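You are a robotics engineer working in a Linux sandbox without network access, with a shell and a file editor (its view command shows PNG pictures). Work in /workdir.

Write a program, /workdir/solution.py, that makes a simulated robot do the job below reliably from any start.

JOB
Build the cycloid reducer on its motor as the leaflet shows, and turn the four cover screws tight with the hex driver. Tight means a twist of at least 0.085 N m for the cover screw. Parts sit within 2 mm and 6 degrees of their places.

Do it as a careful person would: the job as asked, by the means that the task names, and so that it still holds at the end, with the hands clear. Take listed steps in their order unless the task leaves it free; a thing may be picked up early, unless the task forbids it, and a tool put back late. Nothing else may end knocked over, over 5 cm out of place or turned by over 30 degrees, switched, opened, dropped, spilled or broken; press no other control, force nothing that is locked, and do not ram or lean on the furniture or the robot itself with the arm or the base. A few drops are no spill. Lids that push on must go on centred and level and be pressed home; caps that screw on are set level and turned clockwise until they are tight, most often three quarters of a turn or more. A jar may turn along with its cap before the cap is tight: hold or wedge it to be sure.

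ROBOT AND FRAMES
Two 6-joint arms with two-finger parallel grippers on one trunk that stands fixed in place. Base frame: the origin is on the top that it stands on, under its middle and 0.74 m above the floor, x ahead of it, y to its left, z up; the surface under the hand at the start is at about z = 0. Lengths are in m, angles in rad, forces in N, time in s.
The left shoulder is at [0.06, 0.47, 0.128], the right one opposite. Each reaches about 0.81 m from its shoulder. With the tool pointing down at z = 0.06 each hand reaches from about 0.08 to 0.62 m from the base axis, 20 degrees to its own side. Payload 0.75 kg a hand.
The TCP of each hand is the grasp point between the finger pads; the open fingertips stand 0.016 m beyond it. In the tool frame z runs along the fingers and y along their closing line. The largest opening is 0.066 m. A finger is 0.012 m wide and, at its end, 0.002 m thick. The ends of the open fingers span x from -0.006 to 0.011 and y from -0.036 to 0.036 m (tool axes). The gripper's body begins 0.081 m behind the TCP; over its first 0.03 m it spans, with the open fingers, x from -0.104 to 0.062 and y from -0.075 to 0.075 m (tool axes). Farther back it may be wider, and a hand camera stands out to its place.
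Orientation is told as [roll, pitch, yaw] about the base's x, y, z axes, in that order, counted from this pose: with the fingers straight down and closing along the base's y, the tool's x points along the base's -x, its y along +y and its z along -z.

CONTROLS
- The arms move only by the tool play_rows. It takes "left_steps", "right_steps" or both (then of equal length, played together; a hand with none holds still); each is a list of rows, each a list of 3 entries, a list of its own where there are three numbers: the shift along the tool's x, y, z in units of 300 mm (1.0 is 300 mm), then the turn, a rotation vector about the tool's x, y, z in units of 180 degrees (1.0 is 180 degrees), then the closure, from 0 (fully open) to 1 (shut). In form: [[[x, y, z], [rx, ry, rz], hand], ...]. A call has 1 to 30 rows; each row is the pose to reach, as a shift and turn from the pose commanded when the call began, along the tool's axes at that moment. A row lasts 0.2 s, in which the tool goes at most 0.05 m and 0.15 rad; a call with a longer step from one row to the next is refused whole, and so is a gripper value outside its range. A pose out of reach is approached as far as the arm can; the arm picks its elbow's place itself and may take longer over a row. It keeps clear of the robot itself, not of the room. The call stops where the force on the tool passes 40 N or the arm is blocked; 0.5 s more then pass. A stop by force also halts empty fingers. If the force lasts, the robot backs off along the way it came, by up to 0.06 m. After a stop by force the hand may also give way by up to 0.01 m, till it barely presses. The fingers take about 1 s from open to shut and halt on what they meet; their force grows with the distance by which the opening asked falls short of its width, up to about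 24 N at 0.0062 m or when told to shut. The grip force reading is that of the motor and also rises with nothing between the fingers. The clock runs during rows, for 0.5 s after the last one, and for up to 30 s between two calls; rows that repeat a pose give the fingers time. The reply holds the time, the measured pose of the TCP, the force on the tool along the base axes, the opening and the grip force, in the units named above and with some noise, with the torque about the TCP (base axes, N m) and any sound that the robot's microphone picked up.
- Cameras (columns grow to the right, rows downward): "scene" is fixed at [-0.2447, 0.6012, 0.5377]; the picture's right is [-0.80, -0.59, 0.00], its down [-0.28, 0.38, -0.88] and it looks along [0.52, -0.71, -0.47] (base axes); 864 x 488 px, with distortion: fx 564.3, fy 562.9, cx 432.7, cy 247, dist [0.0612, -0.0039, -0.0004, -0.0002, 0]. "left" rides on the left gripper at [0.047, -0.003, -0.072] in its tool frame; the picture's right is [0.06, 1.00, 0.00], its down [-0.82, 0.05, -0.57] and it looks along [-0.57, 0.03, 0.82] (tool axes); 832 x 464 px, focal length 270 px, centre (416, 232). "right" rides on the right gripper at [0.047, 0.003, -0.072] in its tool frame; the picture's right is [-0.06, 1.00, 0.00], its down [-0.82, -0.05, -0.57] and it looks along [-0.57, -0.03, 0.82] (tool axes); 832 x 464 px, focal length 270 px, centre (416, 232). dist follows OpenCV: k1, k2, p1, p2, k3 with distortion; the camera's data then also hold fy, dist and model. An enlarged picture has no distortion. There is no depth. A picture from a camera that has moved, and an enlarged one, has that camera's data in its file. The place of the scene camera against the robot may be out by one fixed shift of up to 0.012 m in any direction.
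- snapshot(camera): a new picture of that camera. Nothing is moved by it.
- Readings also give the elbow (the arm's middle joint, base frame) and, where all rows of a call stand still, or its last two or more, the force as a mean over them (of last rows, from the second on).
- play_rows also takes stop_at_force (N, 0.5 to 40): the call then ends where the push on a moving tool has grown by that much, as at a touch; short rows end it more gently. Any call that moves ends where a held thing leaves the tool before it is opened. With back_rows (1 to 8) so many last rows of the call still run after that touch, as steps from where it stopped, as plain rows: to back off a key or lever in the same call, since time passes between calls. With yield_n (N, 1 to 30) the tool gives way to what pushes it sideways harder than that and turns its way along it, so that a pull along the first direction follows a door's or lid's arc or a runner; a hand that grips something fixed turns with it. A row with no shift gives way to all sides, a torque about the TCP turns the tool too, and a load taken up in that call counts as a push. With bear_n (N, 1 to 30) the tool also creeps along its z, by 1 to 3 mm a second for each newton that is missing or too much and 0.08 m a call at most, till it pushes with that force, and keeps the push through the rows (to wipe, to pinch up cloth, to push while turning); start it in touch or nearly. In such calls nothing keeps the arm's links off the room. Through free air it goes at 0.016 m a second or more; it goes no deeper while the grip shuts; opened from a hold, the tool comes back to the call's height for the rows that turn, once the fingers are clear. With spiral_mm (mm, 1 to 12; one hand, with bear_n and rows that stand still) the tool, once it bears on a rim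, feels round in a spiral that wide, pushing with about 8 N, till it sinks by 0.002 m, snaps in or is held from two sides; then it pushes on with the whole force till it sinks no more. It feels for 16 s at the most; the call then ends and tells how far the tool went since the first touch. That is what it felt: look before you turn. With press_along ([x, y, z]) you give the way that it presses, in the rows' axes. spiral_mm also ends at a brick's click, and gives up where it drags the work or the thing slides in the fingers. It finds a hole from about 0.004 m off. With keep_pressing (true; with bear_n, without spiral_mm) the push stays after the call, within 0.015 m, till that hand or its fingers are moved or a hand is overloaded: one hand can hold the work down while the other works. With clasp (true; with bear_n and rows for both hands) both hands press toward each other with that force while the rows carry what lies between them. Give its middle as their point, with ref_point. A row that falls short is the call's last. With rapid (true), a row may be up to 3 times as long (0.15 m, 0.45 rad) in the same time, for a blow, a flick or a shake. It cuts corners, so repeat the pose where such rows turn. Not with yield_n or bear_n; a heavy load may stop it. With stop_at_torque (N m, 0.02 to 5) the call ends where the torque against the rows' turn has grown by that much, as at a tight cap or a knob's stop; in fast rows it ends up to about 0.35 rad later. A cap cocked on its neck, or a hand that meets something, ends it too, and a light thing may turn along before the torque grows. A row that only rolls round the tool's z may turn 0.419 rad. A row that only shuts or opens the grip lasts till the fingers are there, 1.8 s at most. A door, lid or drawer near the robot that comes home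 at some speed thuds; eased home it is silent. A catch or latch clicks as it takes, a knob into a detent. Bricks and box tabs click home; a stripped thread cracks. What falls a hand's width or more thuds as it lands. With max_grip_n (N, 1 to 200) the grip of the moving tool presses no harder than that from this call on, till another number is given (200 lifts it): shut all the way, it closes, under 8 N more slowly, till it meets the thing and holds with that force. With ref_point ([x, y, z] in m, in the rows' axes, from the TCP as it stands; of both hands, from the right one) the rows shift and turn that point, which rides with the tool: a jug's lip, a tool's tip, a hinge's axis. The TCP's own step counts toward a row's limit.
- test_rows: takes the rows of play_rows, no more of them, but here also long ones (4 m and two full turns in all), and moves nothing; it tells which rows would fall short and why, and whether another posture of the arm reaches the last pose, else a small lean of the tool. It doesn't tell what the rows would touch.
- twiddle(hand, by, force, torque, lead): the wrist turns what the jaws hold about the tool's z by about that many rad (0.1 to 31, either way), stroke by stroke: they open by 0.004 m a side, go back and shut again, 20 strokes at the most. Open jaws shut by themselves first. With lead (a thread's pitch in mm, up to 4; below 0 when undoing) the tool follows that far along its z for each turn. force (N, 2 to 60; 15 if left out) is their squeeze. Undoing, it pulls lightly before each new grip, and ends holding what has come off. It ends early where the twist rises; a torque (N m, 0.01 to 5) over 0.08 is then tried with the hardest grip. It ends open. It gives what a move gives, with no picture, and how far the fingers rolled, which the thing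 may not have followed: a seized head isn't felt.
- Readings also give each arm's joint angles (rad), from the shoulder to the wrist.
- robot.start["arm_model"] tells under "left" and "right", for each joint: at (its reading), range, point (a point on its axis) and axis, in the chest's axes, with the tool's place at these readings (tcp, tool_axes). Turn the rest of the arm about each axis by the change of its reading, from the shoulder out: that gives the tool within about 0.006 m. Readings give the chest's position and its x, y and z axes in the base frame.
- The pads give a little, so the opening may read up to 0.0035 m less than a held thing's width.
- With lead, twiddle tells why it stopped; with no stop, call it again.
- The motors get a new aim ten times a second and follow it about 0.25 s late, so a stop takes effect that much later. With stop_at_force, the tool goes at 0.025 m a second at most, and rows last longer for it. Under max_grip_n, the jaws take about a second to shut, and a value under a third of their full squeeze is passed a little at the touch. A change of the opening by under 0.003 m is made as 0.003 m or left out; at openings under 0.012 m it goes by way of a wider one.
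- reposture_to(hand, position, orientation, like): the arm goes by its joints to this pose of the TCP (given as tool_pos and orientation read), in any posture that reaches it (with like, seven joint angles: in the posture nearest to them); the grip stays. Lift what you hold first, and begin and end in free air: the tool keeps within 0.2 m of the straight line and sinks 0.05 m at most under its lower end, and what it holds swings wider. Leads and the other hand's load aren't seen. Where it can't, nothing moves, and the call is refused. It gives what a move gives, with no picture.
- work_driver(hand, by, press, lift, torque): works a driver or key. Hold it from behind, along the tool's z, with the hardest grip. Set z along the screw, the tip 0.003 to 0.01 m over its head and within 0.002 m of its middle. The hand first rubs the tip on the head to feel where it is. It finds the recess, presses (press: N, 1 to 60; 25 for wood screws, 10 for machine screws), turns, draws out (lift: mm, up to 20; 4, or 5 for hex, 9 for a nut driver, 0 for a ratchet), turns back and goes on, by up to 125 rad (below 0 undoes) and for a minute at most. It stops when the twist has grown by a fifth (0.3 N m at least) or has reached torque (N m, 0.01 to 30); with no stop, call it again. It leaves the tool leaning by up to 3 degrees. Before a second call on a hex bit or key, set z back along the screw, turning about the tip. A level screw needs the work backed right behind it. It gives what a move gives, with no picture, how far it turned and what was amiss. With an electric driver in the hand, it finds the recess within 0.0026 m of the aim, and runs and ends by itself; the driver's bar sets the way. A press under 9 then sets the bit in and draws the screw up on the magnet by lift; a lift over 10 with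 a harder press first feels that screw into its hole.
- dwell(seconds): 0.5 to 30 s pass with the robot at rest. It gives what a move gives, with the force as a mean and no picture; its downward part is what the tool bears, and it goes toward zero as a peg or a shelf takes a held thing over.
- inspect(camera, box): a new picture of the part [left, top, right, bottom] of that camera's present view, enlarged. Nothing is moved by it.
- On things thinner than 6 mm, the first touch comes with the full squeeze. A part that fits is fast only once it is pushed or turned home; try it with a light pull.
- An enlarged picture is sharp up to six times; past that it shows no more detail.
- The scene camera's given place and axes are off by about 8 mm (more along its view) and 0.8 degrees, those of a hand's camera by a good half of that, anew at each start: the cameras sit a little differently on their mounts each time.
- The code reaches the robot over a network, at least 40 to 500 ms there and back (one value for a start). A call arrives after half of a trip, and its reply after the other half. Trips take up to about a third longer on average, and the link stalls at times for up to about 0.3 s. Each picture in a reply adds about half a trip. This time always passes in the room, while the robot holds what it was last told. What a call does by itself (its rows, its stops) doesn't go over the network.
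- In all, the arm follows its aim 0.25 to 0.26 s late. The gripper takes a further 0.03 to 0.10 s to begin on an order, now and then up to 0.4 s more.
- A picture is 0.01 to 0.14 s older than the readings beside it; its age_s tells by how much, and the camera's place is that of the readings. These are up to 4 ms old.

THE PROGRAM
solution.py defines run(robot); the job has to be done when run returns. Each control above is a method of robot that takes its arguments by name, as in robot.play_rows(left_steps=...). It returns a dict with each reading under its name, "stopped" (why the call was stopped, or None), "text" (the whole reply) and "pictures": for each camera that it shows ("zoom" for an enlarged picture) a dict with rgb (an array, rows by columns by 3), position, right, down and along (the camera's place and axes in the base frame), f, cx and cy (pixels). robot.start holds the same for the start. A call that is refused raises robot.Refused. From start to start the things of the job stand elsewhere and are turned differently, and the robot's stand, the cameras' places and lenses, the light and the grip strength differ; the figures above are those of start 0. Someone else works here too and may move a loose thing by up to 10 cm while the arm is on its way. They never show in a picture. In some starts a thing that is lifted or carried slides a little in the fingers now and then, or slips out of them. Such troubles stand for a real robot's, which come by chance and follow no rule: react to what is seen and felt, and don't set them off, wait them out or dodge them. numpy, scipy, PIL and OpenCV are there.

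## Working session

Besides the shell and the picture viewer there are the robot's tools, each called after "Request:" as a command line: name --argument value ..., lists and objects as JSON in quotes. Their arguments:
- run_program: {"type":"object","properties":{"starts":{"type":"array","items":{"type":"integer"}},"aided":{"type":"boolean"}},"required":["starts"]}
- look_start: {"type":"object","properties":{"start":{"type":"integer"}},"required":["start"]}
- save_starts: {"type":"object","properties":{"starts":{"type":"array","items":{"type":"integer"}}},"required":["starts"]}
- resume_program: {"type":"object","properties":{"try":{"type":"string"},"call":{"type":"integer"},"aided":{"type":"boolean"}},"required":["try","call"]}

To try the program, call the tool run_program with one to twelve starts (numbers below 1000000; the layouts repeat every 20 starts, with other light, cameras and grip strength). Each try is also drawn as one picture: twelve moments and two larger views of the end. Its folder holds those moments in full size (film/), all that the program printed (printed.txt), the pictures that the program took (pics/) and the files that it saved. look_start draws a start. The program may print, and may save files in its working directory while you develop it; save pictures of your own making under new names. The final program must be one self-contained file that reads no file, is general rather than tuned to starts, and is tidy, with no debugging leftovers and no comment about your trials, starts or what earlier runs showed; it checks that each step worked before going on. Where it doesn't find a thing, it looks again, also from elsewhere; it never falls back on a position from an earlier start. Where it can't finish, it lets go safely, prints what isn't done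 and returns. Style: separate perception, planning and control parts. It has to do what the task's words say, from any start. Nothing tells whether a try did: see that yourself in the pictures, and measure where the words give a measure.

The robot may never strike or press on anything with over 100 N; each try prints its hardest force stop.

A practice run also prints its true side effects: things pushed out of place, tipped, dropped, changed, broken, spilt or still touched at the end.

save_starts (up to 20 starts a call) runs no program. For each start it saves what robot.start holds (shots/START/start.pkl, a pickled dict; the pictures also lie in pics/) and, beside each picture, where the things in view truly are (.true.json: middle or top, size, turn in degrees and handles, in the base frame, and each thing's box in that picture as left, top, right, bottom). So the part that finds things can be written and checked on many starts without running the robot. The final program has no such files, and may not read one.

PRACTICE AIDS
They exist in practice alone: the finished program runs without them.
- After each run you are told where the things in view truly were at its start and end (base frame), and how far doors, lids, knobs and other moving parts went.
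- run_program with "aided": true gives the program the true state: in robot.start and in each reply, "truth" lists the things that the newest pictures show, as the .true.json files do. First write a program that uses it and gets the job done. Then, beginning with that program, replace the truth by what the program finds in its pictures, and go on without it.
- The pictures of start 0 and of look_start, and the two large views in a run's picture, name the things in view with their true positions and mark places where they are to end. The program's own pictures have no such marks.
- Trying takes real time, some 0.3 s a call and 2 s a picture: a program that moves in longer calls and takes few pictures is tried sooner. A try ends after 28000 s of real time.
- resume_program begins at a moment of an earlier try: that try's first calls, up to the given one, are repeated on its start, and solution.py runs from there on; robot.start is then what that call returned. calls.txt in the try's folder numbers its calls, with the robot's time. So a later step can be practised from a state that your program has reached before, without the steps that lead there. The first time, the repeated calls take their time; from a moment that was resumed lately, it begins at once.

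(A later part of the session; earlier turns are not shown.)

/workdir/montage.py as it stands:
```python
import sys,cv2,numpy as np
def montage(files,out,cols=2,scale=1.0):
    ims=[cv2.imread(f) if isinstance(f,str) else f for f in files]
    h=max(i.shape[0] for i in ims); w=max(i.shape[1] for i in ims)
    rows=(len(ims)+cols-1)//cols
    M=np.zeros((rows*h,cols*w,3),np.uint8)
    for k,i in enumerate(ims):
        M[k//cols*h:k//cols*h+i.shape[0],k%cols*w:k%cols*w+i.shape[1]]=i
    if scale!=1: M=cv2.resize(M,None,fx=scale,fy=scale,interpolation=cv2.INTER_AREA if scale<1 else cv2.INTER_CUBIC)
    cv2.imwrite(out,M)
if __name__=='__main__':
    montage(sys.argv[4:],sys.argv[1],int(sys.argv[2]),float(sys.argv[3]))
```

```bash
cd /workdir && awk -F'[][ ]' '{c=$2+0} (c>=1545&&c<=1590)||(c>=1790&&c<=1860)' runs/055_start7/log.txt | cut -c1-210 | head -90
```

```text
[1545 2145s]  298_seated_screw 0.77/193 [-0.2 -0.1  0.9  0.1 -0.4  0. ] true-err [-3.6 -1.7 -0.8] tilt 0 0.1s
[1550 2153s]  peck yaw 337 ([-6]) miss [1. 0.] tip [1.2 0.8 0.3] OUT top [263.8  71.8 100.2] T [0.101] held [-2.1  5.   1.1  4.   1.6  0.3] [-2.1  5. ]
[1552 2155s]  299_held_driver 0.80/631 [ 0.2 -0.2  0.1  0.3  0.1 -0.6] true-err [-3.3 -2.9 -0.5] tilt 1 0.1s
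[1556 2160s]  peck yaw 333 ([-10]) miss [-0.8  0.7] tip [-0.4  1.7  0.6] OUT top [263.8  71.8 100.2] T [0.101] held [-2.1  5.1  1.2  4.2  1.9 -0.2] [-2.1  5.1]
[1558 2163s]  300_held_driver 0.79/633 [-0.1 -0.   0.  -0.1 -0.2  0.9] true-err [-3.7 -2.5 -0.6] tilt 1 0.1s
[1560 2164s]  301_held_driver 0.81/631 [-0.   0.1  0.  -0.1 -0.  -0.1] true-err [-3.7 -2.3  0.6] tilt 2 0.1s
[1561 2164s]  302_assembly 0.63/377 [-0.1  0.6  0.5 -0.3  0.3 -0.1]  0.4s
[1562 2164s]  303_seated_screw 0.79/193 [-0.2 -0.1  0.9  0.1 -0.5  0. ] true-err [-3.7 -1.6 -0.8] tilt 0 0.1s
[1568 2172s]  304_held_driver 0.71/633 [ 0.1  0.1  0.  -0.3 -0.1 -0.6] true-err [-3.7 -2.8 -0.4] tilt 1 0.1s
[1568 2172s]  peck yaw 334 ([5]) miss [ 0.1 -1.2] tip [ 0.8 -2.2 -3.6] in top [264.1  70.7 100.2] T [0.101] held [-1.9  5.   1.2  4.1  1.6  0.6] [-1.6  4.9]
[1569 2173s]   TEXT play_rows stopped in row 3 (right hand): the torque grew by the amount asked; the commanded pose is now the measured one
[1569 2173s]  turn -> 280 tip [-0.6 -0.9 -3.6] STOP w 26.0
[1571 2179s]  resists -> False w 26.0
[1575 2184s]  305_held_driver 0.78/631 [-0.  -0.2  0.3  0.5 -0.   0.3] true-err [-3.4 -2.8 -0.1] tilt 1 0.1s
[1576 2184s]  306_assembly 0.65/373 [ 0.1  0.4  0.5 -0.3  0.3 -0.1]  0.4s
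[1577 2184s]  307_seated_screw 0.80/194 [-0.1 -0.1  1.1  0.1 -0.5  0. ] true-err [-3.5 -1.9 -0.7] tilt 0 0.1s
[1583 2191s]  308_held_driver 0.70/629 [ 0.1  0.1 -0.  -0.6  0.3 -0.4] true-err [-3.7 -2.5 -0.5] tilt 1 0.1s
[1583 2191s]  peck yaw 312 ([4]) miss [0. 0.] tip [-0.3 -1.  -3.8] in top [264.2  70.  100.2] T [0.101] held [-1.7  5.2  1.6  4.3  1.4  0.3] [-1.4  4.7]
[1584 2195s]  turn -> 276 tip [ 0.7  0.2 -3.7]  w 26.0
[1586 2199s]  309_held_driver 0.74/627 [-0.  -0.3  0.3  0.3  0.2  0.5] true-err [-4.3 -3.  -0.2] tilt 1 0.1s
[1790 2471s]  365_held_driver 0.77/611 [ 0.  -0.1  0.   0.1  0.  -0.1] true-err [-4.  -2.5  0.1] tilt 1 0.1s
[1792 2473s]  366_held_driver 0.79/611 [-0.   0.1  0.  -0.1 -0.1  0.1] true-err [-4.2 -2.4  0. ] tilt 1 0.1s
[1793 2473s]  367_assembly 0.62/376 [-0.1  0.4  0.6 -0.3  0.3 -0.1]  0.4s
[1794 2473s]  368_seated_screw 0.85/193 [-0.1 -0.1 -0.2  0.1 -0.6  0. ] true-err [-3.7 -1.9  0.1] tilt 0 0.1s
[1799 2480s]  peck yaw 336 ([-8]) miss [1. 0.] tip [ 0.6  0.8 -0.3] OUT top [264.2  70.9  99.1] T [0.099] held [-2.4  4.8  5.3  4.2  2.1  0.2] [-2.4  4.8]
[1801 2483s]  369_held_driver 0.76/609 [ 0.  -0.2  0.  -0.9 -0.1 -0.1] true-err [-3.8 -2.  -0.7] tilt 2 0.1s
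[1806 2488s]  370_held_driver 0.71/611 [ 0.  -0.2  0.2 -1.1 -0.1 -0.2] true-err [-3.9 -2.9 -0.6] tilt 2 0.1s
[1806 2488s]  peck yaw 332 ([-1]) miss [-0.8  0.7] tip [ 0.1 -1.5 -3.7] in top [264.2  70.2  99. ] T [0.099] held [-1.9  3.8  5.2  3.4  1.7  0. ] [-1.1  2.7]
[1807 2492s]  turn -> 280 tip [ 0.6  0.3 -4. ]  w 26.0
[1809 2496s]  371_held_driver 0.73/609 [-0.1  0.1  0.   0.7  0.3  0.5] true-err [-4.1 -2.1 -0.5] tilt 0 0.1s
[1813 2501s]  peck yaw 344 ([-2]) miss [0. 0.] tip [-0.8  2.  -0.1] OUT top [264.2  70.2  98.9] T [0.099] held [-1.6  3.5  5.5  3.2  1.4  0.3] [-1.6  3.5]
[1815 2503s]  372_held_driver 0.77/610 [ 0.   0.   0.  -0.1 -0.1 -0.1] true-err [-4.  -2.3 -0.3] tilt 1 0.1s
[1819 2509s]  peck yaw 340 ([-6]) miss [0. 0.] tip [ 0.6  0.7 -0.4] OUT top [264.2  70.2  98.9] T [0.099] held [-1.4  3.5  5.5  3.1  1.3  0.2] [-1.4  3.5]
[1821 2511s]  373_held_driver 0.73/608 [ 0.  -0.1  0.  -0.4 -0.1 -0.1] true-err [-4.1 -2.3 -0.5] tilt 1 0.1s
[1823 2513s]  374_held_driver 0.78/609 [-0.   0.   0.   0.4  0.   0.2] true-err [-3.6 -2.2  0. ] tilt 1 0.1s
[1824 2513s]  375_assembly 0.66/339 [ 0.1  0.5  0.6 -0.3  0.3 -0.1]  0.4s
[1825 2513s]  376_seated_screw 0.80/193 [-0.3 -0.2 -0.6  0.2 -0.5  0. ] true-err [-3.8 -1.8 -0.2] tilt 0 0.1s
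[1830 2520s]  peck yaw 344 ([-2]) miss [1. 0.] tip [0.5 1.  0.1] OUT top [264.2  70.2  98.8] T [0.099] held [-1.3  3.5  5.5  3.1  1.2  0.3] [-1.3  3.5]
[1832 2522s]  377_held_driver 0.75/611 [-0.  0. -0.  0. -0. -0.] true-err [-3.8 -2.8 -0.5] tilt 1 0.1s
[1837 2528s]  378_held_driver 0.70/609 [-0.   0.1  0.1  0.9  0.1 -0. ] true-err [-3.3 -1.9 -0.9] tilt 1 0.1s
[1837 2528s]  peck yaw 340 ([2]) miss [-0.8  0.7] tip [-0.3  1.6 -3.7] in top [264.1  71.   98.7] T [0.099] held [-1.3  3.5  5.5  3.1  1.2  0.2] [-1.7  4.4]
[1838 2533s]  turn -> 280 tip [ 1.1 -0.2 -3.7]  w 26.0
[1840 2536s]  379_held_driver 0.74/610 [-0.   0.1  0.1  0.2  0.1  0.3] true-err [-3.2 -2.8  0. ] tilt 1 0.1s
[1845 2542s]  380_held_driver 0.69/603 [ 0.2 -1.   1.3  0.6 -0.2  0.5] true-err [-3.1 -3.5  1.2] tilt 2 0.1s
[1845 2542s]  peck yaw 344 ([1]) miss [0. 0.] tip [ 0.  -0.4 -2.4] in top [264.1  70.8  98.9] T [0.099] held [-1.8  4.7  5.7  4.1  1.6  0.5] [-1.3  4.4]
[1846 2550s]  turn -> 280 tip [ 4.8  0.  -3.6]  w 28.3
[1850 2557s]  381_held_driver 0.39/618 [ 0.4 -1.1 -0.5  2.3  2.3  0.4] true-err [-4.2 -1.6 -0. ] tilt 7 0.1s
[1850 2557s]  382_held_driver 0.63/598 [ 0.6 -1.7 -0.2  7.   2.6 17.3] true-err [-4.  -2.2  0.3] tilt 7 0.4s
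[1851 2557s]  383_assembly 0.68/392 [ 0.   0.5  0.5 -0.2  0.3 -0.2]  0.4s
[1852 2557s]  384_seated_screw 0.83/193 [-0.1 -0.2 -0.5  0.1 -0.5  0. ] true-err [-3.5 -1.8 -0.3] tilt 0 0.1s
[1852 2557s] tighten ===== 3 left
[1852 2557s]  stow 
[1853 2561s]   insert right lean 23
[1854 2561s]    385_held_driver 0.66/597 [ 0.1 -0.   0.   0.1  0.  -0.5] true-err [-4.5 -2.9 -0.6] tilt 1 0.1s
[1857 2564s]    sink -> [ 1.2  0.4  1.6 -0.2 -0.2  0.2] trim [ 0.1 -0.4  0.3]
[1860 2568s]    lower -> [ 0.3  4.  40.8  1.  -0.3 -0.5] F[1.7, 3.4, 13.7]
```

```bash
cd /workdir && awk -F'[][ ]' '{c=$2+0} (c>=2400&&c<=2460)' runs/055_start7/log.txt | cut -c1-210 | head -50
```

```text
[2400 3320s]  505_held_driver 0.67/621 [-0.   0.4 -0.1 -1.1 -0.2  0.1] true-err [-4.  -3.1  0.4] tilt 2 0.1s
[2400 3320s]  peck yaw 92 ([1]) miss [0. 0.] tip [ 0.1 -0.9 -3.1] in top [368.5  69.5  99.6] T [0.099] held [ 1.7  1.   2.7  0.8 -2.4 -0.8] [0.9 0.9]
[2401 3323s]  turn -> 28 tip [ 0.2  0.3 -3.5]  w 26.0
[2403 3326s]  506_held_driver 0.75/624 [-0.   0.4 -0.7  0.2  0.1 -0.3] true-err [-3.  -3.  -0.1] tilt 1 0.1s
[2408 3332s]  507_held_driver 0.69/624 [ 0.   0.   0.3 -0.7 -0.3  0.2] true-err [-3.9 -2.3 -0.8] tilt 1 0.1s
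[2408 3332s]  peck yaw 92 ([2]) miss [0. 0.] tip [-0.1 -0.1 -4.2] in top [368.4  69.5  99. ] T [0.099] held [ 1.5  0.9  1.9  0.7 -1.5 -1.1] [0.7 0.5]
[2409 3338s]  turn -> 28 tip [ 0.6  0.3 -4. ]  w 26.0
[2411 3342s]  508_held_driver 0.73/625 [-0.   0.1  0.   0.8  0.3 -0.1] true-err [-3.6 -2.6 -0.8] tilt 1 0.1s
[2415 3347s]  peck yaw 92 ([-2]) miss [0. 0.] tip [ 0.4  1.8 -0.2] OUT top [368.4  69.5  98.9] T [0.099] held [ 1.7  0.8  2.2  0.6 -1.5 -1. ] [1.7 0.8]
[2417 3350s]  509_held_driver 0.75/624 [-0.  -0.   0.1 -0.1 -0.1  0.1] true-err [-3.9 -3.3  0. ] tilt 1 0.1s
[2422 3355s]  510_held_driver 0.69/626 [ 0.  -0.1  0.  -0.8  0.  -0. ] true-err [-3.5 -2.9  0.1] tilt 1 0.1s
[2422 3355s]  peck yaw 88 ([0]) miss [0. 0.] tip [ 0.1 -0.3 -3.7] in top [368.5  69.3  98.8] T [0.099] held [ 1.6  0.7  2.2  0.6 -1.5 -0.9] [0.6 0.7]
[2423 3363s]  turn -> 28 tip [-1.2 -1.2 -3.5]  w 26.2
[2425 3366s]  511_held_driver 0.73/626 [0.1 0.3 0.  1.7 0.9 2.3] true-err [-3.6 -3.2  0.2] tilt 1 0.1s
[2430 3372s]  512_held_driver 0.69/627 [ 0.  -0.1  0.4  1.8  0.3  0.4] true-err [-3.3 -3.5  0.5] tilt 1 0.1s
[2430 3372s]  peck yaw 92 ([-6]) miss [0. 0.] tip [ 0.2  1.4 -3.1] in top [368.6  70.   98.8] T [0.099] held [ 2.8  1.3  2.3  1.2 -2.5  1.5] [4.7 1.5]
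[2431 3377s]  turn -> 28 tip [ 6.4 -1.9 -3.2]  w 23.4
[2433 3380s]  stow 
[2434 3382s]   TEXT play_rows stopped in row 4 (right hand): the force on the tool passed its limit at 40 N (the readings are from after the stop); the commanded pose is now the measured one
[2434 3382s] TROUBLE Stopped('stopped in row 4 (right hand): the force on the tool passed its limit at 40 N (the readings are from after the stop); the commanded pose is now the measured one')
```

```bash
cd /workdir && python3 montage.py v/m.png 2 0.9 runs/055_start7/fits/300_held_driver.jpg runs/055_start7/fits/509_held_driver.jpg runs/055_start7/fits/385_held_driver.jpg runs/055_start7/fits/303_seated_screw.jpg && cat src/g_cell.py && cat src/c3_fit.py
```

```text
# ======================================================================================
# Control: both arms in the scene, and going to look at things
# ======================================================================================


class Cell:
    """Both arms, what they know of the scene, and the hand poses at which something went wrong."""

    def __init__(self, robot):
        self.arms = [Arm(robot, "left"), Arm(robot, "right")]
        self.scene, self.setbacks, self.active = Scene(), [], self.arms[0]

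    def planner(self, thing):
        return Planner(self.scene, self.arms, thing, self.setbacks)

    def park(self, arm):
        if not arm.parked:
            self.active = arm
            home = pose([0.3, 0.44 * arm.chain.outward, 0.32], hand_rotation(0))
            arm.travel(self.scene.obstacles(arm.load), arm.posture(home))
            arm.parked = True

    def go(self, arm, angles):
        """Takes one arm to these joint angles, with the other out of its way."""
        self.park(self.arms[arm is self.arms[0]])
        self.active = arm
        arm.travel(self.scene.obstacles(arm.load), angles)


class Scout:
    """Takes the cameras to where they see what is needed, and keeps the scene up to date."""

    WIDE = [187, 0, 645, 255.4]
    FAR_VIEWS = [(0, -0.2, 0.27), (0.8, -0.1, 0.27), (-0.8, -0.1, 0.27), (0, -0.5, 0.29)]
    NEAR_VIEWS = [(0, -0.6, 0.19), (0.7, -0.5, 0.2), (1.2, -0.6, 0.19), (1.6, 0, 0.19), (0.5, 0.3, 0.2), (0, 0, 0.17),
                  (-0.5, 0.3, 0.2), (-1.6, 0, 0.19), (-1.2, -0.6, 0.19), (-0.7, -0.5, 0.2)]

    def __init__(self, cell):
        self.cell, self.scene = cell, cell.scene
        self.calibration = Calibration([arm.chain for arm in cell.arms])
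        self.surveys = 0

    def survey(self):
        """Pictures of the whole bench, each time from other places, as (arm, joint angles, view)."""
        aside, self.surveys = (0, 0.06, -0.03, 0.12)[self.surveys % 4], self.surveys + 1
        shots = []
        for arm in sorted(self.cell.arms, key=lambda arm: arm.parked):
            for angles in survey_postures(arm.chain, aside):
                self.cell.go(arm, angles)
                arm.grip(FULL_OPENING)
                view = arm.picture(self.WIDE)
                shots.append((arm, arm.angles, view))
        return shots

    @staticmethod
    def views(shots):
        """The views, placed by what is known of the arms by now."""
        for arm, angles, view in shots:
            view.camera = arm.chain.true_hand(angles) @ arm.mount
        return [view for _, _, view in shots]

    def find_mount(self, arm):
        for x, y in ((0.3, 0.44), (0.24, 0.3), (0.34, 0.34), (0.2, 0.2), (0.3, 0.2)):
            self.cell.go(arm, arm.posture(pose([x, y * arm.chain.outward, 0.32], hand_rotation(0, 0.15))))
            if arm.find_mount():
                return
        raise Trouble("the %s camera doesn't make out its fingers" % arm.side)

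    def calibrate(self, arm, motor, vantages):
        """Looks at the motor, believed to be at this pose, from several sides; tells how often it was made out."""
        shape, obstacles, before = motor_shape(), self.scene.obstacles(), self.calibration.count(arm.chain)
        for yaw, pitch, distance in vantages:
            rotation = hand_rotation(heading(motor[:3, 3] - arm.chain.shoulder) + yaw, pitch)
            angles = vantage(arm.chain, arm.mount, motor[:3, 3], rotation, distance)
            if strain(arm.chain, angles) < 0.5 and obstacles.arm_gap(arm.chain, angles, FULL_OPENING) > 0.015:
                self.cell.go(arm, angles)
                reach, sweep = ((0.055, 6.2), (0.02, 0.2), (0.008, 0.1))[min(self.calibration.count(arm.chain), 2)]
                view = arm.look(motor[:3, 3], 0.067 + reach)
                fit = fit_motor(view, shape, motor, reach, sweep)
                if fit.share > 0.45:
                    self.calibration.add(arm.chain, arm.angles, fit)
                    motor = self.calibration.motor
        return self.calibration.count(arm.chain) - before

    def get_bearings(self):
        """Finds the cameras' seats, the arms' errors, the fixtures and the parts."""
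        arms = self.cell.arms
        for arm in arms:
            self.find_mount(arm)
        for _ in range(4):
            shots = self.survey()
            for _, place in spot(self.views(shots), "motor")[:2]:
                for arm in sorted(arms, key=lambda arm: arm.parked):
                    if self.calibration.count(arm.chain) < 2:
                        known = self.calibration.motor
                        self.calibrate(arm, shifted(place, PLATE_HEIGHT * UP) if known is None else known, self.FAR_VIEWS)
            if all(self.calibration.count(arm.chain) for arm in arms) and self.scene.find_fixtures(self.views(shots)):
                break
        else:
            raise Trouble("the motor, the driver, the rack or the leaflet was not found")
        self.scene.fixtures["motor"] = self.calibration.motor
        if not all([self.calibrate(arm, self.calibration.motor, self.NEAR_VIEWS) for arm in arms]):
            raise Trouble("the motor was not made out from close by")
        self.scene.fixtures["motor"] = self.calibration.motor
        self.scene.find_fixtures(self.views(shots))
        self.scene.find_parts(self.views(shots))

    def face(self, arms, point, distance, pitches):
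        """Takes the first of these arms that can see the point to where it does."""
        for arm in arms:
            angles = choose_vantage(self.scene.obstacles(), arm, point, distance, pitches, self.cell.setbacks)
            if angles is not None:
                self.cell.go(arm, angles)
                arm.grip(FULL_OPENING)
                return arm
        raise Trouble("no clear view of [%.2f, %.2f]" % tuple(point[:2]))

    def observe(self, arms, thing):
        """Measures the pose of a thing that rests somewhere."""
        kind = thing.kind
        pitches = (-0.75, -0.6, -0.45) if kind in (FLANGE, DRIVER) else (0, -0.2, 0.2, -0.4, 0.4, -0.6)
        top = apply(thing.pose, kind.points)[:, 2].max()
        arm = self.face(arms, np.array([*thing.middle[:2], top + MM]), 0.13 + 1.2 * min(kind.size, 0.05), pitches)
        fit = fit_fallen(arm.look(thing.middle, kind.size + 0.014), kind, thing.pose, 0.012)
        if fit.share < 0.55:
            raise Trouble("the %s is not where it was seen" % kind.name)
        thing.pose = shifted(fit.pose, max(-apply(fit.pose, kind.points)[:, 2].min(), 0) * UP)

    def check_hold(self, arm):
        """Measures how the load lies in the fingers."""
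        kind = arm.load.kind
        view = arm.look(apply(arm.hand @ arm.held, kind.middle), kind.size + 0.008)
        for play in (1, 2.5):
            fit = fit_held(view, kind, arm.hand, arm.held, play)
            if fit.share > (0.6 if kind is DRIVER else 0.7):
                break
        if fit.share < 0.5:
            raise Trouble("the %s does not lie in the fingers as it should" % kind.name)
        arm.held = inverse(arm.hand) @ fit.pose

    def sight(self, arm, seat):
        """The pose of a seat on the motor, as this arm finds it in its present posture."""
        motor = self.scene.fixtures["motor"]
        view = arm.look(apply(motor, seat[:3, 3]), 0.055)
        for block in placed(arm.load.kind.slabs, arm.hand @ arm.held) if arm.load else ():
            view.block(view.project(slab_points([block])), view.f / 100)
        fit = fit_assembly(view, self.scene.assembly(), motor)
        return (fit.pose if fit.share > 0.4 and fit.count > 100 else motor) @ seat


# ======================================================================================
# Perception: the exact pose of one thing in a close view
# ======================================================================================


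def spans(width, step):
    """Values about zero, at most step apart, that cover this width."""
    return np.linspace(-width / 2, width / 2, 1 + 2 * math.ceil(width / 2 / step))


def fit_fingers(view, hand, opening):
    view.blocked[:] = 0
    guesses = [shifted(hand, depth * unit(hand[:3, 3] - view.camera[:3, 3])) for depth in spans(0.024, 0.004)]
    return locate(view, finger_shape(opening), guesses, 0.02, [0.006] * 3 + [0.009] * 3, 0.7 * MM, 4)


def fit_motor(view, shape, guess, reach, sweep):
    """The bare motor.  Only its pins tell its quarter turns apart, so each quarter of the sweep gets its own fit."""
    sight, fits = unit(guess[:3, 3] - view.camera[:3, 3]), []
    for turns in np.array_split(spans(sweep, 0.06), math.ceil(sweep / 1.6)):
        guesses = [shifted(guess, depth * sight) @ pose(rotation=rot_z(turn))
                   for turn in turns for depth in spans(0.8 * reach, 0.01)]
        fits.append(locate(view, shape, guesses, reach, [0.02] * 3 + [0.1] * 3, 1.5 * MM + reach / 80, 5))
    return max(fits, key=lambda fit: fit.share)


def fit_resting(view, kind, placement, reach, sweep=0.0):
    """A thing that rests near this pose, turned by up to half the sweep about the vertical."""
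    middle = apply(placement, kind.middle)
    turns = sweep > 0 or (kind is not FLANGE and (kind.period > 0 or abs(placement[2, 2]) < 0.9))
    guesses = [turned(placement, middle, turn * UP) for turn in spans(sweep, 8 * DEG)]
    spread = [0.005, 0.005, 0.002, 0.005, 0.005, 0.1 if turns else 0.001]
    return locate(view, kind.shape, guesses, reach, spread, kind.grain, frame=pose(middle))


def fit_fallen(view, kind, placement, reach):
    """A thing that rests near this place in any of the ways that it can."""
    place = np.array([*apply(placement, kind.middle)[:2], apply(placement, kind.points)[:, 2].min()])
    fits = []
    for tilt in kind.tilts:
        sweep = 2 * math.pi if 0.1 < tilt < 3.0 else kind.period
        fits.append(fit_resting(view, kind, kind.resting(place, heading(placement[:3, 0]), tilt), reach, sweep))
        if fits[-1].share > 0.75:
            break
    return max(fits, key=lambda fit: fit.share)


def fit_held(view, kind, hand, held, play=1.0):
    """A thing between the fingers: it can slide along them and turn about their closing line."""
    pads = hand @ pose(HANDLE_PAD if kind is DRIVER else PAD)
    guesses = [shifted(turned(hand @ held, pads[:3, 3], turn * hand[:3, 1]), depth * hand[:3, 2])
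               for turn in spans(0.3 * (play - 1), 0.08) for depth in spans(0.008 * (play - 1), 0.004)]
    spread = [0.002, 0.0007, 0.002, 0.025, 0.06, 0.025]
    if kind is DRIVER:
        guesses = [guess @ pose(rotation=rot_z(turn)) for guess in guesses for turn in spans(0.6 * (play - 1), 0.15)]
        spread = np.array([0.001, 0.0005, 0.001, 0.025, 0.04, 0.025]) * play
    if kind is SCREW:
        view.blocked[:] = 0
        guesses = [turned(guess, pads[:3, 3], turn * hand[:3, 1]) for guess in guesses for turn in spans(0.1, 0.05)]
        return locate(view, held_screw_shape(), guesses, 0.003 * play, spread, 0.3 * MM, 6, pads)
    return locate(view, kind.shape, guesses, 0.003 * play, spread, kind.grain, frame=pads)


def fit_assembly(view, shape, motor):
    return locate(view, shape, [motor], 0.003, [0.002, 0.002, 0.002, 0.01, 0.01, 0.01], keep=2)


def fit_seated(view, kind, seat, heights, play=0.0004):
    """A thing that is on its seat's axis, within play, but perhaps not down."""
    shape = head_shape() if kind is SCREW else kind.shape
    spread, frame = [play, play, 0.003, 0.02, 0.02, 0.08 if kind.period else 0.001], shifted(seat, kind.middle)
    return max((fit_edges([view], shape, shifted(seat, height * UP), spread, (1.4, 1.0, 0.7, 0.5, 0.35, 0.3), frame)
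                for height in heights), key=lambda fit: fit.share)


def fit_socket(view, screw):
    """How the socket is turned in a screw that has this pose."""
    spread, frame = [0.0001] * 3 + [0.002, 0.002, 0.1], screw @ pose(SCREW.height * UP)
    return max((fit_edges([view], socket_shape(), screw @ pose(rotation=rot_z(turn)), spread, (0.3, 0.2, 0.15, 0.12), frame)
                for turn in np.arange(8) * 7.5 * DEG), key=lambda fit: fit.share)
```

View /workdir/v/m.png

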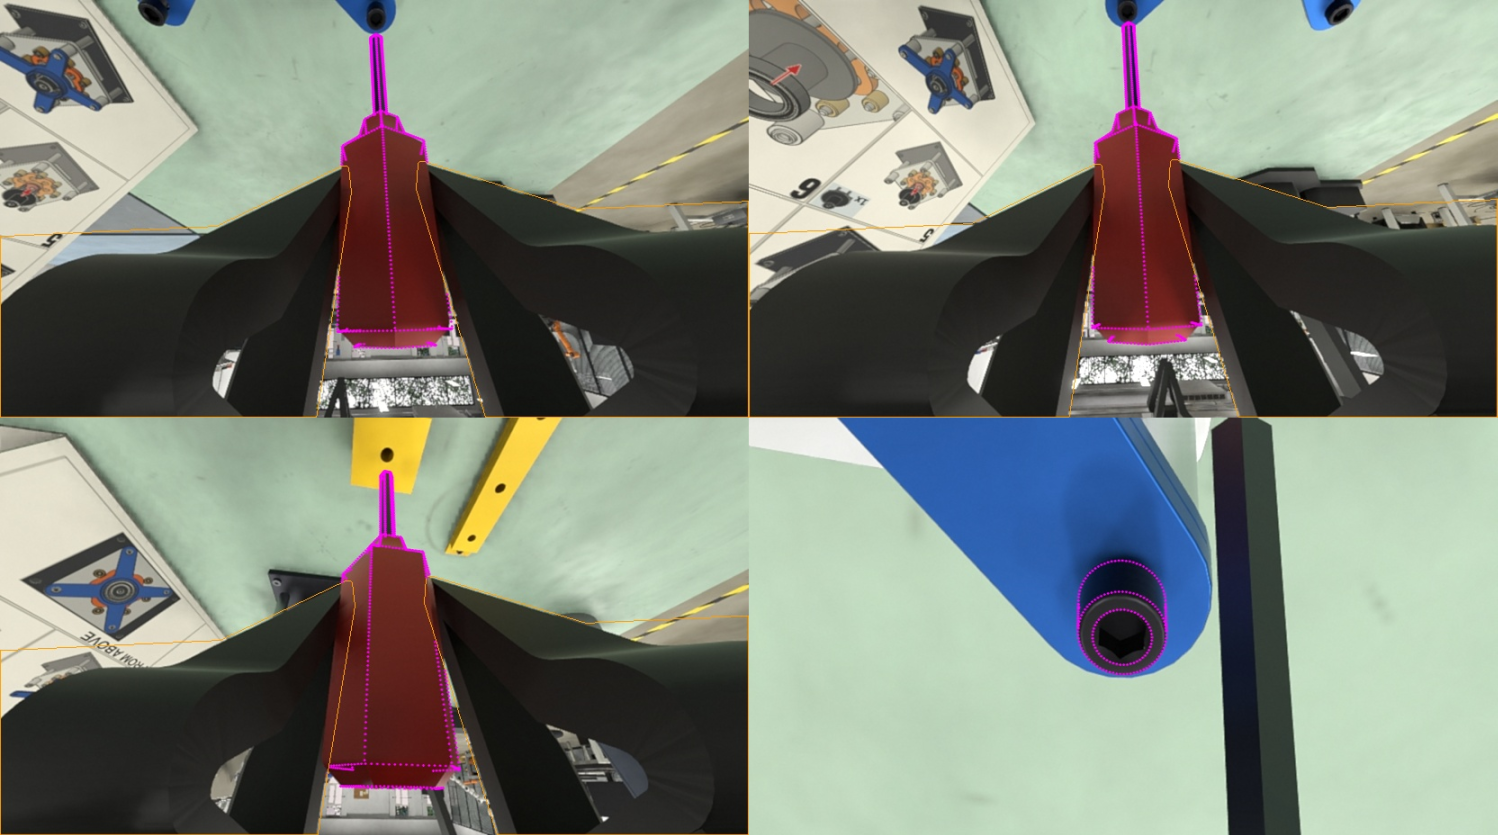

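```bash
cd /workdir && cat src/c1_parts.py && cat src/e2_scene.py
```

```text
# ======================================================================================
# Perception: the parts of the kit.  The motor's frame lies on its plate, x toward the first pin.
# ======================================================================================

PLATE_HEIGHT = 0.060
PINS = [44 * level(k * 2 * math.pi / 7)[:2] for k in range(7)]
POSTS = [np.array([52.0 * a, 52.0 * b]) for a, b in ((1, 1), (-1, 1), (-1, -1), (1, -1))]


def motor_shape():
    shape = Shape(1.3).cylinder(3, 16, 26).ring(3, 26).ring(2, 27).solid(4, 0, 16)
    for turn in range(4):
        shape.path(np.array([[62.75, -44, 0], [62.75, 44, 0]]) @ rot_z(turn * math.pi / 2))
    for at in PINS:
        shape.ring(3, 0, at).cylinder(3, 0, 20, at).ring(3, 20, at).ring(2, 21, at).solid(2, 19, 21, at)
    for at in POSTS:
        shape.cylinder(9, 0, 25.6, at).solid(6.25, 25, 28, at)
        shape.ring(9, 25.6, at).ring(6.25, 28, at).ring(4.1, 29, at).ring(3.1, 28, at)
    return shape


def roller_shape():
    return Shape(0.6).cylinder(7, 0.8, 15.2).ring(7, 0.8).ring(7, 15.2).ring(6.2, 16).ring(4, 16).ring(3.2, 15.2)


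def cam_shape():
    """x points from the cam's middle away from its bore."""
    shape = Shape(0.6).cylinder(12, 0.3, 16.7).ring(12, 0.3).ring(11.9, 17)
    return shape.ring(5.55, 17, (-3, 0), (-2.37, 2.37)).path([[-7, -3.7, 17], [-7, 3.7, 17]])


def disc_shape():
    """x points at a lobe."""
    turn = np.linspace(0, 2 * math.pi, 241)
    middle, outward = (44 * np.exp(1j * turn) + k * 3 * np.exp(7j * turn) for k in (1, 7))
    rim = middle - 7.5 * outward / np.abs(outward)
    shape = Shape(1.2).cylinder(16, 7.6, 15.9).ring(16, 15.9).ring(12.2, 15.9).solid(33.4, 0, 7.6)
    for height in (0, 7.6):
        shape.path(np.column_stack([rim.real, rim.imag, np.full(len(rim), height)]))
    for way in (level(k * math.pi / 3)[:2] for k in range(6)):
        shape.ring(6.55, 7.6, 24.5 * way).solid(10.4, 0, 7.6, 29 * way)
    return shape


def flange_shape():
    """x points at a pin."""
    shape = Shape(1.0).solid(29.7, 16.5, 21.3).ring(29.7, 16.5).ring(29.7, 21.3)
    shape.cylinder(12.45, 21.3, 49).ring(12.45, 49).ring(11.45, 50).ring(4.3, 50)
    for k in range(6):
        shape.cylinder(3, 0.5, 16.5, 24.5 * level(k * math.pi / 3)[:2])
    return shape


def bearing_shape():
    return Shape(1.0).cylinder(21, 0.5, 11.4).ring(21, 11.4).ring(18.6, 12).ring(14.75, 12).ring(12.7, 11.6)


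def cover_shape():
    """The arms lie on the diagonals, as the posts do."""
    shape = Shape(1.5).cylinder(25, 6.7, 19.8).ring(25, 19.9).ring(22.15, 20)
    for at in POSTS:
        way = heading(at)
        shape.ring(3.4, 6.7, at).ring(10.3, 6.7, at, (way - 1.5, way + 1.5))
        for share in np.linspace(0.4, 1, 6):
            shape.solid(10.2, 0, 6.7, share * at)
        for side in (-1, 1):
            shape.path(np.array([[30, side * 12.25, 6.7], [73, side * 10.3, 6.7]]) @ rot_z(-way))
    return shape


def screw_shape():
    """z runs from the tip to the head."""
    shape = Shape(0.4, 0.8, True).cylinder(2.72, 1, 16).solid(2.35, 0, 1).ring(2.35, 0)
    return shape.cylinder(4.85, 16, 21.5).solid(4.6, 21, 21.6).ring(4.85, 16).ring(4.6, 21.6)


def head_shape():
    """What shows of a screw in its hole."""
    return Shape(0.4).cylinder(4.9, 16.2, 21.4).ring(4.9, 21.4).ring(3.28, 22).ring(4.9, 16.2)


def socket_shape():
    """The floor and the scalloped mouth of a screw's socket; x points at a corner."""
    floor = [2.98 * level(k * math.pi / 3) + 18.8 * UP for k in range(7)]
    mouth = [(2.98, 2.58)[k % 2] * level(k * math.pi / 6) + (21.45, 21.1)[k % 2] * UP for k in range(13)]
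    return Shape(0.2).path(floor).path(mouth)


def held_screw_shape():
    """What shows of a screw from as near as the fingers hold it."""
    return head_shape().cylinder(2.75, 0.5, 16).ring(2.75, 0.5)


def driver_shape():
    """z runs from the tip to the handle, x through a corner of the handle and of the bit."""
    shape = Shape(1.0).solid(13.1, 67.5, 122).solid(8.1, 61, 125.6).solid(5.6, 52.4, 61).solid(2.3, 1, 52.4)
    corners = np.array([level(k * math.pi / 3) for k in range(7)])
    outline = [(6.9, 52.4), (9.0, 61.1), (15.3, 67.7), (15.3, 122.6), (11.0, 126)]
    for radius, height in outline[:1] + outline[2:]:
        shape.path(radius * corners + height * UP)
    for corner in corners[:6]:
        shape.path([radius * corner + height * UP for radius, height in outline[:-1]])
        shape.path([2.8 * corner + height * UP for height in (0.8, 51)])
    return shape.add(Shape(0.2).path(2.8 * corners), pose())


def slab(low, high, radius, half=(0, 0), at=(0, 0), turn=0.0):
    """An upright block with rounded corners, from mm: its middle as a pose, its half sizes and its rounding."""
    return pose(np.array([*at, (low + high) / 2]) * MM, rot_z(turn)), np.array([*half, (high - low) / 2]) * MM, radius * MM


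def slab_points(slabs):
    """Points on the lower and upper rims of these slabs."""
    rim = np.array([level(k * math.pi / 6) for k in range(12)]).round(9)
    return np.vstack([apply(middle, rim * radius + np.sign(rim) * half * (share, share, 0) + end * half * UP)
                      for middle, half, radius in slabs for end in (-1, 1)
                      for share in ((1, 0.75, 0.5) if half[0] else (1,))])


class Kind:
    """What is known of one kind of part; lengths are given in mm and angles in degrees.

    period is the turn after which it looks the same (0 for a round thing).  The fingers take it where it is
    width across: a standing one with their tips at floor, a lying one at hold.  tilts are those at which it rests.
    """

    def __init__(self, name, count, shape, slabs, period, width, floor, hold=0, tilts=(0,)):
        self.name, self.count, self.shape, self.slabs, self.period = name, count, shape, slabs, period * DEG
        self.width, self.floor, self.hold, self.tilts = width * MM, floor * MM, hold * MM, np.array(tilts) * DEG
        self.points = slab_points(slabs)
        self.height = self.points[:, 2].max()
        self.middle = self.height / 2 * UP
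        self.size = np.linalg.norm(self.points - self.middle, axis=1).max()
        self.grain = 0.6 * MM if self.size < 0.025 else 1.2 * MM

    def resting(self, place, yaw, tilt):
        """Its pose with its middle over a place on a level surface."""
        rotation = rot_z(yaw) @ rot_y(tilt)
        lowest = (self.points @ rotation.T)[:, 2].min()
        return pose(place - (rotation @ self.middle) * (1, 1, 0) - lowest * UP, rotation)

    def turns(self):
        """The turns about its axis that make no difference."""
        return [pose(rotation=rot_z(turn)) for turn in np.arange(0, 6.2, self.period or 15 * DEG)]


ROLLER = Kind("roller", 7, roller_shape(), [slab(0, 16, 7)], 0, 14, 4.5, 11, (0, 90))
CAM = Kind("cam", 1, cam_shape(), [slab(0, 17, 12)], 360, 24, 6, 12)
DISC = Kind("disc", 1, disc_shape(), [slab(0, 7.6, 39.5), slab(0, 16.6, 16)], 60, 32, 9.6)
FLANGE = Kind("flange", 1, flange_shape(), [slab(0, 21.3, 30), slab(0, 50, 12.5)], 60, 25, 31, 40)
BEARING = Kind("bearing", 1, bearing_shape(), [slab(0, 12, 21)], 0, 42, 3)
COVER = Kind("cover", 1, cover_shape(), [slab(0, 6.8, 11.5, (72.5, 0), turn=k * math.pi / 4) for k in (1, 3)]
             + [slab(0, 6.8, 27.5), slab(0, 20, 25)], 90, 50, 9.5)
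SCREW = Kind("screw", 4, screw_shape(), [slab(0.5, 16, 3), slab(16, 22, 5)], 0, 10, 16.8, 18.4, (81.5, 180))
DRIVER = Kind("driver", 1, driver_shape(), [slab(0, 55, 3), slab(52, 66, 9), slab(66, 126, 15.4)], 60, 26.7, 76, 86)
PARTS = [ROLLER, CAM, DISC, FLANGE, BEARING, COVER, SCREW]


# ======================================================================================
# Planning: what stands where
# ======================================================================================

MOTOR_SLABS = ([slab(-60, -49, 2, (84, 64)), slab(-49, 0, 8, (55, 55)), slab(0, 16, 5), slab(0, 27, 3)]
               + [slab(0, 21, 3, at=at) for at in PINS] + [slab(0, 29, 9, at=at) for at in POSTS])
RACK_SLABS = [slab(0, 16, 0, (80, 12)), slab(0, 4, 0, (91, 12))]
STAND_SLABS = [slab(0, 45, 0, (18, 18)), slab(0, 4, 0, (31, 18))]
LEAFLET_SLABS = [(pose([0.094, 0, 0.121], rot_y(28.5 * DEG)), np.array([0.025, 0.218, 0.154]), 0.0),
                 slab(0, 120, 0, (60, 218), (135, 0))]
UNKNOWN_SLABS = [slab(0, 150, 0, (400, 600), (400, 0)), slab(0, 280, 0, (140, 600), (700, 0))]
ROBOT_SLABS = ([slab(0, 44, 50), slab(0, 102, 36), (pose([-0.093, 0, 0.4], rot_y(-0.3)), np.array([0, 0, 0.33]), 0.02)]
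               + [slab(0, high, radius, at=(60, y)) for high, radius in ((24, 110), (104, 86), (155, 54)) for y in (-470, 470)])


STAND_DEPTH = 0.041
TIGHT_HEIGHT = 0.0167

# A part's place in the motor's frame.  It may first meet something at entry above there,
# and the fingers have to bring it to within slack.
Seat = collections.namedtuple("Seat", "kind pose entry slack", defaults=(0.0025,))


def placed(slabs, placement):
    return [(placement @ middle, half, radius) for middle, half, radius in slabs]


class Thing:
    def __init__(self, kind, placement, seated=False):
        self.kind, self.pose, self.seated, self.tight = kind, placement, seated, False

    @property
    def middle(self):
        return apply(self.pose, self.kind.middle)

    @property
    def top(self):
        return apply(self.pose, self.kind.height * UP)

    @property
    def on_motor(self):
        return self.middle[2] > PLATE_HEIGHT


class Scene:
    """The fixtures, by name, and the loose and the fitted things."""

    SLABS = {"motor": MOTOR_SLABS, "rack": RACK_SLABS, "stand": STAND_SLABS, "leaflet": LEAFLET_SLABS,
             "unknown": UNKNOWN_SLABS}

    def __init__(self):
        self.fixtures, self.things, self.tool = {"unknown": pose()}, [], None

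    def seated(self, kind):
        return [thing for thing in self.things if thing.kind is kind and thing.seated]

    def loose(self, kind):
        return [thing for thing in self.things if thing.kind is kind and not thing.seated]

    def obstacles(self, without=None, things=True):
        slabs = list(ROBOT_SLABS)
        for name, placement in self.fixtures.items():
            slabs += placed(self.SLABS[name], placement)
        for thing in self.things if things else ():
            if thing is not without:
                slabs += placed(thing.kind.slabs, thing.pose)
        return Obstacles(slabs)

    def next_seat(self, kind):
        count = len(self.seated(kind))
        if kind is ROLLER:
            return Seat(kind, pose([*PINS[count] * MM, 0]), 0.021)
        if kind is CAM:
            return Seat(kind, pose([0.003, 0, 0]), 0.027)
        if kind is DISC:
            return Seat(kind, pose([0.003, 0, 0], rot_z(30 * DEG)), 0.021)
        if kind is FLANGE:
            return Seat(kind, pose(0.0005 * UP, rot_z(30 * DEG)), 0.021)
        if kind is BEARING:
            return Seat(kind, pose(0.022 * UP), 0.029, 0.031)
        if kind is COVER:
            return Seat(kind, pose(0.026 * UP), 0.025, 0.0015)
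        return Seat(kind, pose([*POSTS[count] * MM, 0.023]), 0.010)

    def assembly(self):
        """The shape of the motor with what has been fitted to it, screws apart."""
        shape = motor_shape()
        for thing in self.things:
            if thing.seated and thing.kind not in (SCREW, DRIVER):
                shape.add(thing.kind.shape, inverse(self.fixtures["motor"]) @ thing.pose)
        return shape

    def find_fixtures(self, views):
        """Takes the rack, the leaflet and the driver in its stand from views of the bench; True if all were seen."""
        names = ["rack", "leaflet"]
        found = {name: spot(views, name) for name in [*names, "driver"]}
        if not all(found.values()):
            return False
        self.fixtures.pop("unknown", None)
        self.fixtures.update({name: found[name][0][1] for name in names})
        place = found["driver"][0][1][:3, 3]
        self.fixtures["stand"] = pose(place, self.fixtures["rack"][:3, :3])
        self.tool = Thing(DRIVER, pose(place + 0.004 * UP), seated=True)
        self.things = [self.tool]
        return True

    def find_parts(self, views):
        """Replaces the loose parts by those that the views of the bench show."""
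        self.things = [thing for thing in self.things if thing.seated or thing.on_motor]
        cover, fixed = self.obstacles(), self.obstacles(things=False)
        for kind in PARTS:
            missing = kind.count - sum(thing.kind is kind for thing in self.things)
            for _, found in spot(views, kind.name) if missing else ():
                point = found[:3, 3] + 0.007 * UP
                eyes = [view.camera[:3, 3] for view in views if view.shows(view.project(point))[0]]
                if missing and not all(cover.hides(point, eye) for eye in eyes):
                    self.things.append(Thing(kind, kind.resting(fixed.support(point), heading(found[:3, 0]), kind.tilts[0])))
                    missing -= 1
```

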